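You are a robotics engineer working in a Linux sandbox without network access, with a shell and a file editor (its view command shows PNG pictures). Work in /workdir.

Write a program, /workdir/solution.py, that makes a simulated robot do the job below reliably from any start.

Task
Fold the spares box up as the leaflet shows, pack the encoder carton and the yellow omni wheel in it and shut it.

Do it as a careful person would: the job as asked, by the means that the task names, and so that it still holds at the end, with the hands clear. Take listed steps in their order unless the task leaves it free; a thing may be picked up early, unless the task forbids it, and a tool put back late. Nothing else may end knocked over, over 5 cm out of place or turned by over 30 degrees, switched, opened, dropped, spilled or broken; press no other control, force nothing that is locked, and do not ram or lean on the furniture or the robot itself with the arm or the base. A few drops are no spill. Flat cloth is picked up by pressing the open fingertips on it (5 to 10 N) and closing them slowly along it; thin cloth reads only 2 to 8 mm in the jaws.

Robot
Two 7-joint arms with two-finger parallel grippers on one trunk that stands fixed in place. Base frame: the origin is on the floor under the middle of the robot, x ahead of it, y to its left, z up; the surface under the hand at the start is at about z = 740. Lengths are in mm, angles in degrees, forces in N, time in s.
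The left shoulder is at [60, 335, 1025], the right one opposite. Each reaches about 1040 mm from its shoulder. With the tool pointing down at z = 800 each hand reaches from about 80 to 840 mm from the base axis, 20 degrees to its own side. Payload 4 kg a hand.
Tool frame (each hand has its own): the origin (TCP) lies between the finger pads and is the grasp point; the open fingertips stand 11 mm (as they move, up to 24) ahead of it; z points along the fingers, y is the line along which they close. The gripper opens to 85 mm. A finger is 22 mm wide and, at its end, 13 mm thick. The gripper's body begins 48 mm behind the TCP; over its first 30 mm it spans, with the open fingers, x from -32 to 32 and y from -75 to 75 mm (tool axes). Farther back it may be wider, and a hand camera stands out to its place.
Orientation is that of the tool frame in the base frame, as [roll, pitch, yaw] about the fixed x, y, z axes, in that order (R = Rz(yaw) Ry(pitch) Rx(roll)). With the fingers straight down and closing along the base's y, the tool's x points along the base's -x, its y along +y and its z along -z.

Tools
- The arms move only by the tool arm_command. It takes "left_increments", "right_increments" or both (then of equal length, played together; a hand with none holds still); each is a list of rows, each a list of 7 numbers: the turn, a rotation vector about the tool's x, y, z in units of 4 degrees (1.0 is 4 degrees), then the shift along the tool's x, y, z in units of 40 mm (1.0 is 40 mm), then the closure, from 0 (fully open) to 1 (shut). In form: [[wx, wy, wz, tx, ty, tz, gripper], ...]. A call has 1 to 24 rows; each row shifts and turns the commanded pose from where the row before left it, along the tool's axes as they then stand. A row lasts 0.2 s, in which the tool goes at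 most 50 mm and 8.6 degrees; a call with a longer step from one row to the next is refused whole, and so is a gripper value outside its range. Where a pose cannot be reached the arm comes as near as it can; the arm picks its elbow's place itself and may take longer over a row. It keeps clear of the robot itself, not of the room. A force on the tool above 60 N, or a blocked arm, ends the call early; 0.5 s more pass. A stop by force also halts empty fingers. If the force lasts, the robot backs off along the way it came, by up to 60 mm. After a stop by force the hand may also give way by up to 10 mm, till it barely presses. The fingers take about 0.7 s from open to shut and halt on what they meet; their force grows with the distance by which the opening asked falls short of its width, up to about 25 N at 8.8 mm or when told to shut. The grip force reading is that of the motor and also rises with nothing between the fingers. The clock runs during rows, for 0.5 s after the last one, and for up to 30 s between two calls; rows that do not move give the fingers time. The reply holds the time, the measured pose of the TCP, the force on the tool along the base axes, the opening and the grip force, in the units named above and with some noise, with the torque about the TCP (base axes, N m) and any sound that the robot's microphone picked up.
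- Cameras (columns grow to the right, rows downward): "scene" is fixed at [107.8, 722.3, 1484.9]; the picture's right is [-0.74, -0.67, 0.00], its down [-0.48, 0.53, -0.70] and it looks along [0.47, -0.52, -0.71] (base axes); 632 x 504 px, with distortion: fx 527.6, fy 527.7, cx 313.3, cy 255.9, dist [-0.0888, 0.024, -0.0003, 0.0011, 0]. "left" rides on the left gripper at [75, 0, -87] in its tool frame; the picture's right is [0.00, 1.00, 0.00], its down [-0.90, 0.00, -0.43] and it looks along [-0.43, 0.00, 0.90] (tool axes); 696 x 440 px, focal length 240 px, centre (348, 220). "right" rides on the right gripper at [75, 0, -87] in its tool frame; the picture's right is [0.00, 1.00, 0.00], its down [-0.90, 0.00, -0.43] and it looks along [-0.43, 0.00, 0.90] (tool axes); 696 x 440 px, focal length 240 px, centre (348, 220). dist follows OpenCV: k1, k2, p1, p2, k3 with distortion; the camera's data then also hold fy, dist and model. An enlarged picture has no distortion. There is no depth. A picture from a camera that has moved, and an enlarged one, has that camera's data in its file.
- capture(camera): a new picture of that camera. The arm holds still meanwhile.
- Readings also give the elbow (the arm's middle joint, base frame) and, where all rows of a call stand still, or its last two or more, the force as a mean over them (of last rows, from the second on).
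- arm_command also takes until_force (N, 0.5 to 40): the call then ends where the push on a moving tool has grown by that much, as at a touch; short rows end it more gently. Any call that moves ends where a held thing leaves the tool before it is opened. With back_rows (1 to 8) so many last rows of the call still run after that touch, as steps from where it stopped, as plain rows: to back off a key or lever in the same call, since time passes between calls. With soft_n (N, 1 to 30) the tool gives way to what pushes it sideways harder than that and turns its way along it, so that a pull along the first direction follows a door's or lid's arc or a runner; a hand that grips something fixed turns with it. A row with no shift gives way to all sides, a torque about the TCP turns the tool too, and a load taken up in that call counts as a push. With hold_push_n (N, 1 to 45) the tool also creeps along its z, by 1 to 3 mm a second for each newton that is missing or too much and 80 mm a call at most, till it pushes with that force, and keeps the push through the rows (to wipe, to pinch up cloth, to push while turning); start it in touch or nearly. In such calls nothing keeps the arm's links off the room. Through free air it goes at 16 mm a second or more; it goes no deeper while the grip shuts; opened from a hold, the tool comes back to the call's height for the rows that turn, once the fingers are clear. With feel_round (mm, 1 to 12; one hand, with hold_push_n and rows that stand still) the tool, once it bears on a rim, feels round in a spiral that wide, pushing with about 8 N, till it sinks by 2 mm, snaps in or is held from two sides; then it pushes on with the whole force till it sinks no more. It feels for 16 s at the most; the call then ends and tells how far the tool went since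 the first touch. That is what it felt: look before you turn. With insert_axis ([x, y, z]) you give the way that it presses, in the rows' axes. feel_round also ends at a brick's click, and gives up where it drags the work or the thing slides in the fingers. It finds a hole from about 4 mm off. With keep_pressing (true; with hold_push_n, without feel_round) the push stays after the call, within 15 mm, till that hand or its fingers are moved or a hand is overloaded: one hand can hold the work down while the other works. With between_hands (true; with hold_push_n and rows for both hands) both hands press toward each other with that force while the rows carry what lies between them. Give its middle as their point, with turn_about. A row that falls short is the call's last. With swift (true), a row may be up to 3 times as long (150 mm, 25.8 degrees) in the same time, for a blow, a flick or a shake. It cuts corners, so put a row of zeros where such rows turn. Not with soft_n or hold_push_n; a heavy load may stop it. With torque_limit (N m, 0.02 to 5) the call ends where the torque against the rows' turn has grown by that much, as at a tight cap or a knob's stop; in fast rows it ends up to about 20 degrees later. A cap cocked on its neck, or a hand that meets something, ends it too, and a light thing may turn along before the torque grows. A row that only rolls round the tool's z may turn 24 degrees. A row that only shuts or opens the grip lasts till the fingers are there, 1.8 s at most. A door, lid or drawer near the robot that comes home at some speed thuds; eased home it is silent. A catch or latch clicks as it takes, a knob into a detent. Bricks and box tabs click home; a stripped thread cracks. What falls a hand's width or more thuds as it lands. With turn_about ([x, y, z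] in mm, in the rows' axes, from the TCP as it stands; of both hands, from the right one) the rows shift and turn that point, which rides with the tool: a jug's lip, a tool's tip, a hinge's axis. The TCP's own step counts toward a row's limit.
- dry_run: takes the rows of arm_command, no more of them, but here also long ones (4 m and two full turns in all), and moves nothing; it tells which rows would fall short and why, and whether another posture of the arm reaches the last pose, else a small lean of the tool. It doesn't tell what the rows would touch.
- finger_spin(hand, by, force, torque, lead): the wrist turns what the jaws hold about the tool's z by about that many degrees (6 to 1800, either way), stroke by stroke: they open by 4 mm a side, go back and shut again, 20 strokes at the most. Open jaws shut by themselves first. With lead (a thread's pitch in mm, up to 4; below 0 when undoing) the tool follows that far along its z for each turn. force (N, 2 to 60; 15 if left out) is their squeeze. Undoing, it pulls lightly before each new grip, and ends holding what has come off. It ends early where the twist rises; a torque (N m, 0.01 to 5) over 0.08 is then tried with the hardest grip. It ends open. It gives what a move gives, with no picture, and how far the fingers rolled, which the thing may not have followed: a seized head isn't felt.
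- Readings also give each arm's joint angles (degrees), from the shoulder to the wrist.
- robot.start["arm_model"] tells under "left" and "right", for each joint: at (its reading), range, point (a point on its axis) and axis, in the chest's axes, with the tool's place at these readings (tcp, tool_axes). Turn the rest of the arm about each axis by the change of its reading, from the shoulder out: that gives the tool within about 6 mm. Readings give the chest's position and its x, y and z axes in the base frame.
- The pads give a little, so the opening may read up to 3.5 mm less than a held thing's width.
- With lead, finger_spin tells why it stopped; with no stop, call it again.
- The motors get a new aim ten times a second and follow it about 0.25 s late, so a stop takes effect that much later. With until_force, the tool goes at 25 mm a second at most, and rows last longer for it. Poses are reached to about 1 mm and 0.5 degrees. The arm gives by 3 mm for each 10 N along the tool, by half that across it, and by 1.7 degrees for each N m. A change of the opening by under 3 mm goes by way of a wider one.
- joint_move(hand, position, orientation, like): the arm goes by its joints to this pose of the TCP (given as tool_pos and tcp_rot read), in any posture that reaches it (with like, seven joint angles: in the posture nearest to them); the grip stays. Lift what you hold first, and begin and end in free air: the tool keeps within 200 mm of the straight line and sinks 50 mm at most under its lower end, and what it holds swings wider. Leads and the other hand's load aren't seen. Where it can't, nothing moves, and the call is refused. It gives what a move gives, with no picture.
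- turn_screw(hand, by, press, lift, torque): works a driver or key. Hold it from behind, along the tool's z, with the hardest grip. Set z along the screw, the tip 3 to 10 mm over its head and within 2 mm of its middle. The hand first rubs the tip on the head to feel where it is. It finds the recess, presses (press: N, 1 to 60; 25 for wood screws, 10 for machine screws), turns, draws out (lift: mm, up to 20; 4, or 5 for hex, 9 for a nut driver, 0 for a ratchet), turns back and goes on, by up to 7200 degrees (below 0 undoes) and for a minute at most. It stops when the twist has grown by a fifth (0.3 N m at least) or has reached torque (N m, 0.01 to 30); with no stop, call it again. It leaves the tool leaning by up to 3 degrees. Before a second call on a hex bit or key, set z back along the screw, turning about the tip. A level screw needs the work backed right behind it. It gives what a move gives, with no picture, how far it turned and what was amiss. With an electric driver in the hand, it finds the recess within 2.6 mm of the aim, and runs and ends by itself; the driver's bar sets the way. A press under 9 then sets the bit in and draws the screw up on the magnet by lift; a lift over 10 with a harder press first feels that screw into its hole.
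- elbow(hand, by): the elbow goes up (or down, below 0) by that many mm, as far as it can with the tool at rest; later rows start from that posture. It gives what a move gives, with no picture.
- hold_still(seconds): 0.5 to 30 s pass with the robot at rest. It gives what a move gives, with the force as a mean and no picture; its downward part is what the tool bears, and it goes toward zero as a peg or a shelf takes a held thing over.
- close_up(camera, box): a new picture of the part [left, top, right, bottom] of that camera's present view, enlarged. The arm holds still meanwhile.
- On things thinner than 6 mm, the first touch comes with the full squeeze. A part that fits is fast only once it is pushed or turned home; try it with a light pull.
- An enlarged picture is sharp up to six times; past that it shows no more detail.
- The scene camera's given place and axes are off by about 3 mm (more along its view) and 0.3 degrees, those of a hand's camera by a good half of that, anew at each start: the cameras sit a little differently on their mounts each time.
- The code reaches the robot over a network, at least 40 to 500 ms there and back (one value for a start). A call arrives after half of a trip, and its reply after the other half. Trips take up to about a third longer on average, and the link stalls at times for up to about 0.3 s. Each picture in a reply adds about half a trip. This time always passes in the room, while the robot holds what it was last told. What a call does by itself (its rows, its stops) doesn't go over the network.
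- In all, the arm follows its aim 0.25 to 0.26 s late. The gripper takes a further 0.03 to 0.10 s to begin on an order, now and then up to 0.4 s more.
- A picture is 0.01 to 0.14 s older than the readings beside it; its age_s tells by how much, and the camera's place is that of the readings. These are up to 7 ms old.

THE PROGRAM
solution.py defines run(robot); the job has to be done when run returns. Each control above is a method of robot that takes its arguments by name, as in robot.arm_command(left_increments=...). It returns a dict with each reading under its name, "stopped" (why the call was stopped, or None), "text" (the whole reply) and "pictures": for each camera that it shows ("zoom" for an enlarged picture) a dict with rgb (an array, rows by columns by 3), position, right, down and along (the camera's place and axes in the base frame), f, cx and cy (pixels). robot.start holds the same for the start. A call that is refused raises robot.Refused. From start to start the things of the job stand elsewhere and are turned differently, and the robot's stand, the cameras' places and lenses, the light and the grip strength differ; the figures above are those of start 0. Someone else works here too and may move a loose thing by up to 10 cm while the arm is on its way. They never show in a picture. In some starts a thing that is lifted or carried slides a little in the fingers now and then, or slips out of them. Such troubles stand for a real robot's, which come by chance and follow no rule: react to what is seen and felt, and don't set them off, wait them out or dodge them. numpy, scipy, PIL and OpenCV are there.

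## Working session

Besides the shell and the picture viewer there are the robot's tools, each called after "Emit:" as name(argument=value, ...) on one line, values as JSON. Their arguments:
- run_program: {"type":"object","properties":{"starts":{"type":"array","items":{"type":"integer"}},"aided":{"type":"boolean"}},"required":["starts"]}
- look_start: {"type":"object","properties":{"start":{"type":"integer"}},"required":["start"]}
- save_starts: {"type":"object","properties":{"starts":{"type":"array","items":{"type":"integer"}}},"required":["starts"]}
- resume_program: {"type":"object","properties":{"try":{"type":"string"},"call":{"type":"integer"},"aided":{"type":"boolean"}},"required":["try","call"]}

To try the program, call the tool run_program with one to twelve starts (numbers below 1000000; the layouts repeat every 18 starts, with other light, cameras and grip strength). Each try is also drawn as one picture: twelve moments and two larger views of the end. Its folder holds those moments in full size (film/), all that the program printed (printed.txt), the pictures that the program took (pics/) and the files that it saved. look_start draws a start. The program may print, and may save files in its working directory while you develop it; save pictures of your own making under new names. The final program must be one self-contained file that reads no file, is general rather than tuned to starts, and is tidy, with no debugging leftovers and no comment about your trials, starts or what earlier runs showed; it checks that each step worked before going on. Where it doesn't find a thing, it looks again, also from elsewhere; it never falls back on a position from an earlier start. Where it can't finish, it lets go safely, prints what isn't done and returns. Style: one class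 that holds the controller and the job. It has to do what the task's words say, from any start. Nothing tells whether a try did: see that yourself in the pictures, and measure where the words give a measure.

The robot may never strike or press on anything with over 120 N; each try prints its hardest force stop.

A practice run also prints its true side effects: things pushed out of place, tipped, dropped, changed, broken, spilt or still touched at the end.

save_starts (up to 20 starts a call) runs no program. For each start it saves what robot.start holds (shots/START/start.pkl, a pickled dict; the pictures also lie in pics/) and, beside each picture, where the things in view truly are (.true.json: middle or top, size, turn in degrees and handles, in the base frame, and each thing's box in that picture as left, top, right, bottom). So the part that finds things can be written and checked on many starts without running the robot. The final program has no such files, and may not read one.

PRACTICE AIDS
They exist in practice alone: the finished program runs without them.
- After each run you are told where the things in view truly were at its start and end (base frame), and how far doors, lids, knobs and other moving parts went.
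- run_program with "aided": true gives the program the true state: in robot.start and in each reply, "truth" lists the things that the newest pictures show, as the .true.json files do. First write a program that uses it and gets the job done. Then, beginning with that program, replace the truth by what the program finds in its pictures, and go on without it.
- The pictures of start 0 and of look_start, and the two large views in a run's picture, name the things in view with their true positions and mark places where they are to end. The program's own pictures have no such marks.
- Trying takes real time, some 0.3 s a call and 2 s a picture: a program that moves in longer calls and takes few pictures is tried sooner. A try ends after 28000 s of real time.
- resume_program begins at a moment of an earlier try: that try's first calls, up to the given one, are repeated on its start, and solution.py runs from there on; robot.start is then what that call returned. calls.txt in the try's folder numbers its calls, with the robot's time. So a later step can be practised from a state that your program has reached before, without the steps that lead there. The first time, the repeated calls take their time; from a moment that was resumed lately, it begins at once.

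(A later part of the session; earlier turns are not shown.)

```bash
cd /workdir && cp dev/main.py dev/main_083.py && cp dev/main.py solution.py && wc -l solution.py && python3 -c "import ast;ast.parse(open('solution.py').read())" && cat solution.py | sed -n 1,420p
```

```text
1439 solution.py
"""Folds the spares box, packs the encoder carton and the omni wheel in it and shuts it.

Lengths are in mm, angles in degrees, forces in N. The box frame has its origin on the table under
the middle of the floor panel; v points to the lid, u across it and away from the robot, z up.
"""
import re
from contextlib import suppress
from itertools import product

import cv2
import numpy as np
from scipy import ndimage
from scipy.spatial.transform import Rotation

SIDE = {'left': 1, 'right': -1}
SHOULDER = {hand: np.array([60, 335 * k]) for hand, k in SIDE.items()}
STAY = (None, None, None)
OPEN = 85.0
CARD = 3.0
CAMERA_OUT = 75.0
POSE = ['x', 'y', 'heading']
CELL = 5.0
MAP_X, MAP_Y = np.arange(50, 1050, CELL), np.arange(-850, 850, CELL)
CELLS = np.stack(np.meshgrid(MAP_X, MAP_Y, indexing='ij'), axis=-1)

# length, width, and the two heights between which a thing has its full outline
CARTON, WHEEL = 'encoder carton', 'omni wheel'
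GOODS = {CARTON: (66, 40, 1, 18), WHEEL: (56, 56, 8, 14)}
# the u at which a good is set down in the tray, and the u at which it stays
SET_AT, STAYS_AT = {CARTON: 26, WHEEL: -21}, {CARTON: 47, WHEEL: -21}


def cs(angle):
    return np.array([np.cos(np.radians(angle)), np.sin(np.radians(angle))])


def wrap(angle, period=360):
    return (angle + period / 2) % period - period / 2


def mirrored(half):
    return half + [(-u, v) for u, v in half[::-1]]


def blank_panels():
    """The flat blank as name: (parent, point on the hinge, azimuth from the hinge outward, outline)."""
    panels = {
        'floor': (None, (0, 0), 0, mirrored([(81.5, -56.5), (81.5, 56.5)])),
        'front': ('floor', (0, -56.5), -90, mirrored([(82.5, -103.5), (82.5, -56.5)])),
        'top': ('front', (0, -103.5), -90, mirrored([(79, -110.4), (82.5, -103.5)])),
        'inner': ('top', (0, -110.4), -90, mirrored([(76, -157.8), (79, -110.4)])),
        'back': ('floor', (0, 56.5), 90, mirrored([(81.5, 56.5), (81.5, 103.5)])),
        'lid': ('back', (0, 103.5), 90, mirrored([(77.5, 103.5), (77.5, 206.5)])),
        'flap': ('lid', (0, 206.5), 90, mirrored([(72, 206.5), (60, 245)])),
    }
    for su in (1, -1):
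        side = [(81.5, -53.3), (128.5, -53.3), (128.5, 53.3), (81.5, 53.3)]
        wing = [(77, 110), (83, 111), (93, 117), (101, 125), (116, 152), (116, 184), (77, 198.5)]
        panels['side', su] = ('floor', (su * 81.5, 0), 90 - 90 * su, np.array(side) * (su, 1))
        panels['wing', su] = ('lid', (su * 77, 0), 90 - 90 * su, np.array(wing) * (su, 1))
        for sv, end in ((-1, 113.5), (1, 107)):
            ear = [(84.5, 53.3), (126.5, 53.3), (126.5, end - 20), (116.5, end), (84.5, end)]
            panels['ear', su, sv] = (('side', su), (0, sv * 53.3), 90 * sv, np.array(ear) * (su, sv))
    return panels


def cut_edges(name):
    """The edges of a panel that are no hinge, as (corner, next corner, outward normal)."""
    outline = np.array(PANELS[name][3], float)
    hinges = [(at, cs(az)) for key, (parent, at, az, _) in PANELS.items() if parent and name in (key, parent)]
    edges = []
    for i, a in enumerate(outline):
        j = (i + 1) % len(outline)
        middle, along = (a + outline[j]) / 2, outline[j] - a
        normal = np.array([along[1], -along[0]]) / np.hypot(*along)
        if all(abs((middle - at) @ out) > 1 for at, out in hinges):
            edges.append((i, j, normal * np.sign(normal @ (middle - outline.mean(0)))))
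    return edges


def rim(corners, count):
    """Points spread along a closed outline."""
    ring = np.array(corners + corners[:1], float)
    run = np.r_[0, np.cumsum(np.hypot(*np.diff(ring, axis=0).T))]
    return np.column_stack([np.interp(np.linspace(0, run[-1], count), run, axis) for axis in ring.T])


PANELS = blank_panels()
CUT_EDGES = {name: cut_edges(name) for name in PANELS}
LOCKED = {'front': 89.4, 'top': 81, 'inner': 98, ('side', 1): 89.7, ('side', -1): 89.7,
          ('ear', 1, -1): 89.6, ('ear', -1, -1): 89.6}
MOUNT = {(hand, k): 2.0 if k < 3 else 0.2 for hand in SIDE for k in range(6)}
# the state of box and cameras, and about how much of each part moves the picture by a pixel
PER_PIXEL = {'x': 0.7, 'y': 0.7, 'heading': 0.3, **dict.fromkeys(PANELS, 1.6),
             **{(hand, k): 0.8 if k < 3 else 0.2 for hand, k in MOUNT}}
BLANK_RIM = rim(mirrored([(76, -159), (80, -114), (118, -114), (128, -90), (128, 88), (116, 108), (116, 184),
                          (76, 202), (60, 245)]), 80)
# what blank and fingers cover during the folding
WORK_RIM = rim(mirrored([(25, -190), (80, -162), (150, -108), (162, -35), (150, 40), (150, 190), (62, 248),
                         (20, 278)]), 80)
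WORK_AREA = np.concatenate([WORK_RIM, 0.7 * WORK_RIM[::2], 0.35 * WORK_RIM[::4]])
# what the box covers while its lid is raised
BOX_RIM = mirrored([(84, -60), (84, 190)])


def fingers_down(azimuth):
    """Tool axes with the fingers straight down and the camera at that azimuth."""
    x, z = np.array([*cs(azimuth), 0]), np.array([0, 0, -1.0])
    return np.column_stack([x, np.cross(z, x), z])


def leaning(lean, azimuth):
    """Tool axes with the hand's body leaning toward `lean` by as many degrees as that vector is long."""
    return Rotation.from_rotvec([-lean[1], lean[0], 0], degrees=True).as_matrix() @ fingers_down(azimuth)


def lean_and_azimuth(axes, hand):
    """The inverse of leaning(); the azimuth is counted inside the range of that hand's wrist."""
    body = -axes[:, 2]
    lean = body[:2] / max(np.hypot(*body[:2]), 1e-9) * np.degrees(np.arccos(np.clip(body[2], -1, 1)))
    x = Rotation.from_rotvec([lean[1], -lean[0], 0], degrees=True).apply(axes[:, 0])
    middle = -37 * SIDE[hand]
    return np.array([*lean, middle + wrap(np.degrees(np.arctan2(x[1], x[0])) - middle)])


def bearing(hand, spot):
    """The azimuth of a spot, seen from that hand's shoulder."""
    x, y = spot - SHOULDER[hand]
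    return np.degrees(np.arctan2(y, x))


def easy_azimuth(hand, spot):
    """The azimuth from which the wrist can go a quarter turn each way, with the hand over that spot."""
    return SIDE[hand] * min(40, 55 + SIDE[hand] * bearing(hand, spot))


def tip_ahead(width):
    """How far the fingertips stand ahead of the TCP at an opening."""
    return np.sqrt(57.15 ** 2 - (width / 2 - 5.2) ** 2) - 32.2


def placed(points, poses):
    """Points of the flat blank on the table, for poses [..., (x, y, heading)]."""
    poses = np.asarray(poses, float)[..., None, :]
    c, s = cs(poses[..., 2])
    u, v = np.asarray(points, float).T
    return np.stack([poses[..., 0] + u * s + v * c, poses[..., 1] - u * c + v * s], axis=-1)


def moved(pose, other):
    """How far the blank's rim moves from one pose to another."""
    return np.abs(placed(BLANK_RIM, pose) - placed(BLANK_RIM, other)).max()


def lookup(field, points):
    """The values of a table map at points [..., (x, y)]."""
    index = np.rint((np.asarray(points) - CELLS[0, 0]) / CELL).astype(int)
    return field[index[..., 0].clip(0, len(MAP_X) - 1), index[..., 1].clip(0, len(MAP_Y) - 1)]


def footprint(points):
    """The map cells inside the convex hull of some points."""
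    mask = np.zeros(CELLS.shape[:2], np.uint8)
    index = np.rint((np.reshape(points, (-1, 2)) - CELLS[0, 0]) / CELL).astype(np.int32)
    return cv2.fillConvexPoly(mask, cv2.convexHull(index[:, ::-1].copy()), 1) > 0


def clearance(taken):
    """Each map cell's distance from the taken cells; below zero inside them."""
    return CELL * (ndimage.distance_transform_edt(~taken) - ndimage.distance_transform_edt(taken))


class Trouble(Exception):
    """A step did not go as planned."""


class BoxPacker:
    def __init__(self, robot):
        self.robot = robot
        self.readings = dict(robot.start)
        self.aim = {}
        for hand in SIDE:
            self.take_aim(hand, OPEN)
        self.table = 740.0
        self.table_colour = {}
        self.goods = {}
        self.carrying = self.dropped = False
        self.flip = 1
        self.front_hand = self.lid_hand = None
        self.bent = []
        self.held = None
        self.attempt = 0
        self.clicks = 0
        self.clear_z = 110
        self.on_top = self.room = None
        self.state = dict.fromkeys(PER_PIXEL, 0.0)

    # ------------------------------------------------------------------ arms

    def call(self, tool, **arguments):
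        reply = getattr(self.robot, tool)(**arguments)
        self.readings.update(reply)
        self.clicks += reply['text'].count('click')
        return reply

    def measured(self, hand):
        axes = Rotation.from_euler('xyz', self.readings[hand + '_tcp_rot'], degrees=True).as_matrix()
        return np.array(self.readings[hand + '_tool_pos'], float), axes

    def take_aim(self, hand, width=None):
        self.aim[hand] = (*self.measured(hand), self.aim[hand][2] if width is None else width)

    def correct_aim(self, hand):
        """In free air, part of what the hand misses its aim by is a lasting offset."""
        position, axes, width = self.aim[hand]
        missed = self.measured(hand)[0] - position
        if np.linalg.norm(self.readings[hand + '_wrist_force']) < 1.5 and np.linalg.norm(missed) < 4:
            self.aim[hand] = (position + 0.4 * missed, axes, width)

    def spread(self, hand, way, step):
        """Fills a way of (position, axes, opening) with poses one row apart; None keeps what was."""
        position, axes, width = self.aim[hand]
        turn = lean_and_azimuth(axes, hand)
        path = []
        for goal, goal_axes, goal_width in way:
            goal = position if goal is None else goal
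            goal_turn = turn if goal_axes is None else lean_and_azimuth(goal_axes, hand)
            width = width if goal_width is None else goal_width
            rows = max(1, np.linalg.norm(goal - position) / step, np.linalg.norm(goal_turn - turn) / 7.6)
            for t in np.linspace(0, 1, int(np.ceil(rows - 1e-6)) + 1)[1:]:
                between = turn + t * (goal_turn - turn)
                path.append((position + t * (goal - position), leaning(between[:2], between[2]), width))
            position, turn = goal, goal_turn
        return path

    def rows(self, hand, path):
        position, axes, _ = self.aim[hand]
        rows = []
        for goal, goal_axes, width in path:
            turn = Rotation.from_matrix(axes.T @ goal_axes).as_rotvec(degrees=True)
            rows.append([float(x) for x in (*turn / 4, *axes.T @ (goal - position) / 40,
                                            np.clip(1 - width / OPEN, 0, 1))])
            position, axes = goal, goal_axes
        return rows

    def move_both(self, ways, step=40, restarts=4, **options):
        """Takes each hand along its way, at most `step` mm a row, and returns the last reply."""
        paths = {hand: self.spread(hand, way, step) for hand, way in ways.items()}
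        count = max(map(len, paths.values()))
        paths = {hand: path + path[-1:] * (count - len(path)) for hand, path in paths.items()}
        for first in range(0, count, 24):
            parts = {hand: path[first:first + 24] for hand, path in paths.items()}
            rows = {hand + '_increments': self.rows(hand, part) for hand, part in parts.items()}
            reply = self.call('arm_command', **rows, **options)
            self.aim.update({hand: part[-1] for hand, part in parts.items()})
            why = reply['stopped'] or ('out of reach' if 'out of reach' in reply['text'] else None)
            if why is None:
                for hand in paths:
                    self.correct_aim(hand)
                continue
            self.after_stop(paths)
            # half-open fingers that leave the card can read as a lost grip, and a pinning hand can be jolted
            lost = 'left the tool' in why
            elsewhere = any(f'({hand} hand)' in why for hand in SIDE if hand not in paths)
            if restarts and (elsewhere or lost and not self.carrying):
                row = re.search(r'in row (\d+)', reply['text'])
                done = first + (int(row.group(1)) if row else 1)
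                return self.move_both({hand: path[done:] or path[-1:] for hand, path in paths.items()},
                                      step, restarts - 1, **options)
            if 'until_force' in options and reply['stopped'] and not lost:
                break
            raise Trouble(why)
        return reply

    def after_stop(self, moving):
        """A stop leaves both hands aiming where they are, so one that pins the box has to press anew."""
        aims = dict(self.aim)
        for hand in SIDE:
            self.take_aim(hand)
        if self.held and self.held[0] not in moving:
            self.move(self.held[0], [aims[self.held[0]], STAY], 8)

    def move(self, hand, way, step=40, **options):
        return self.move_both({hand: way}, step, **options)

    def upright(self, x, y, z, azimuth, width=OPEN):
        """The pose with the fingers straight down and their tips z over the table at (x, y)."""
        return np.array([x, y, self.table + z + tip_ahead(width)]), fingers_down(azimuth), width

    def reaching(self, hand, spot, z, azimuth, width=OPEN):
        """Like upright(), but the hand leans where the spot is too near to its shoulder or too far from it."""
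        distance = np.linalg.norm(spot - SHOULDER[hand])
        axes = leaning(cs(bearing(hand, spot)) * (np.clip(distance, 248, 695) - distance) / 5.5, azimuth)
        return np.array([*spot, self.table + z]) - axes[:, 2] * tip_ahead(width), axes, width

    def raised(self, hand, z):
        """The hand's pose, lifted so that its TCP is at least z over the table, and drawn in to stay in reach."""
        position, axes, width = self.aim[hand]
        height, out = max(position[2], self.table + z), position[:2] - SHOULDER[hand]
        out *= min(1, np.sqrt(732 ** 2 - (height - 680) ** 2) / np.linalg.norm(out))
        return np.array([*SHOULDER[hand] + out, height]), axes, width

    def rise(self, hand, z=None):
        z = z or self.clear_z
        if self.aim[hand][0][2] < self.table + z - 2:
            self.move(hand, [self.raised(hand, z)])
            self.take_aim(hand)

    def stand_aside(self, hand):
        self.rise(hand, 190)
        self.move(hand, [self.upright(420, SIDE[hand] * 520, 230, SIDE[hand] * 90)])

    def press(self, hand, pose_at, z, push):
        """Sets the fingers down on a face z over the table and presses with about that force."""
        self.move(hand, [pose_at(z + 87), pose_at(z + 7)])
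        depth = push / 2.4
        for _ in range(4):
            self.move(hand, [pose_at(z - depth), STAY, STAY], 8)
            missing = push - self.readings[hand + '_mean force'][2]
            if missing < 0.15 * push:
                return
            depth += missing / 2.2
        raise Trouble('the fingers found nothing to press on')

    # ------------------------------------------------------------- box frame

    def box_frame(self, state=None):
        state = state or self.state
        c, s = cs(state['heading'])
        axes = np.array([[self.flip * s, c, 0], [-self.flip * c, s, 0], [0, 0, 1]])
        return np.array([state['x'], state['y'], self.table]), axes

    def box_pose(self):
        return np.array([self.state[key] for key in POSE])

    def in_box(self, xy):
        origin, axes = self.box_frame()
        return axes[:2, :2].T @ (xy - origin[:2])

    def pose(self, tip, camera, lean=(0, 0), width=0, pad=None, x=0):
        """The hand's pose with a point of its fingertips at `tip`, all in the box frame.

        camera: the azimuth at which the hand camera stands out; lean: where the hand's body leans;
        pad: the azimuth of the finger whose inner edge is meant (else the middle between the fingers);
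        x: the point's place across the finger, toward the camera.
        """
        origin, axes = self.box_frame()
        flat = axes[:2, :2]
        outward = flat @ cs(camera)
        tool = leaning(flat @ lean, np.degrees(np.arctan2(outward[1], outward[0])))
        y = 0 if pad is None else np.sign(tool[:2, 1] @ flat @ cs(pad)) * width / 2
        return origin + axes @ tip - tool @ (x, y, tip_ahead(width)), tool, width

    def pad_tip(self, hand, pad):
        """Where the inner edge of the fingertip at azimuth `pad` is, in the box frame."""
        origin, axes = self.box_frame()
        position, tool = self.measured(hand)
        width = self.readings[hand + '_width']
        y = np.sign(tool[:2, 1] @ axes[:2, :2] @ cs(pad)) * width / 2
        return axes.T @ (position + tool @ (0, y, tip_ahead(width)) - origin)

    def force(self, hand):
        return self.box_frame()[1].T @ self.readings[hand + '_mean force']

    # ---------------------------------------------------------------- seeing

    def shoot(self, hand):
        """A picture of the hand's camera, with its colours as log ratios to the table's."""
        view = dict(self.call('capture', camera=hand)['pictures'][hand], hand=hand)
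        level = np.log(cv2.GaussianBlur(view['rgb'].astype(np.float32), (0, 0), 0.7) + 2)
        colour = np.dstack([level[..., 0] - level[..., 2], level[..., 0] - level[..., 1], level[..., 0]])
        if hand not in self.table_colour:
            middle = (abs(CELLS[..., 0] - 460) < 150) & (abs(CELLS[..., 1]) < 550)
            seen = self.on_table(view, colour, np.nan)[middle]
            seen = seen[seen[:, 2] > np.nanpercentile(seen[:, 2], 90) - 0.4]
            self.table_colour[hand] = np.median(seen[seen[:, 0] < np.percentile(seen[:, 0], 10) + 0.15], axis=0)
        view['colour'] = colour - self.table_colour[hand]
        warm, red, light = view['colour'].transpose(2, 0, 1)
        view['brown'] = np.clip((warm - 0.1) / 0.3, 0, 1)
        view[CARTON] = (red < -0.22) & (light > -2.2)
        view[WHEEL] = (warm > 0.78) & (red < 0.3 * warm) & (light > -1.0)
        foreign = (light < -1.25 + 0.5 * (view['brown'] < 0.5) * (light < -0.95)) | view[CARTON] | (warm > 0.85)
        view['usable'] = (~ndimage.binary_dilation(foreign, iterations=2)).astype(np.float32)
        return view

    def camera(self, view, state=None):
        """The camera's place and axes, corrected for how it sits on its mount."""
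        error = np.array([(state or self.state)[view['hand'], k] for k in range(6)])
        axes = np.column_stack([view['right'], view['down'], view['along']])
        return view['position'] + axes @ error[:3], axes @ Rotation.from_rotvec(error[3:], degrees=True).as_matrix()

    def project(self, view, points):
        position, axes = self.camera(view)
        local = (points - position) @ axes
        return local[..., :2] / np.maximum(local[..., 2:], 1) * view['f'] + (view['cx'] - 0.5, view['cy'] - 0.5)

    def back_project(self, view, pixels, z):
        position, axes = self.camera(view)
        rays = np.c_[(pixels + 0.5 - (view['cx'], view['cy'])) / view['f'], np.ones(len(pixels))] @ axes.T
        return position[:2] + rays[:, :2] * (self.table + z - position[2]) / np.minimum(rays[:, 2:], -1e-3)

    def on_table(self, view, image, outside=0):
        """An image of that view, laid onto the table map."""
        pixels = self.project(view, np.dstack([CELLS, np.full(CELLS.shape[:2], self.table)])).astype(np.float32)
        return cv2.remap(image.astype(np.float32), pixels, None, cv2.INTER_NEAREST, borderValue=[outside] * 3)

    def faces(self, state, eye, axes):
        """The box's faces that look toward a camera, as (corners, normal, is brown) in its axes."""
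        origin, box = self.box_frame(state)
        frames = {None: (axes.T @ box, axes.T @ (origin + (0, 0, CARD / 2) - eye))}
        for name, (parent, hinge, azimuth, outline) in PANELS.items():
            out, hinge = np.array([*cs(azimuth), 0]), np.array([*hinge, 0])
            fold = cv2.Rodrigues(np.array([out[1], -out[0], 0]) * np.radians(state[name]))[0]
            turn, shift = frames[parent]
            turn, shift = frames[name] = turn @ fold, shift + turn @ (hinge - fold @ hinge)
            middle, normal = outline @ turn[:, :2].T + shift, turn[:, 2]
            inside = normal @ middle[0] < 0
            near = normal * CARD / 2 * (1 if inside else -1)
            yield middle + near, normal, inside
            for i, j, outward in CUT_EDGES[name]:
```

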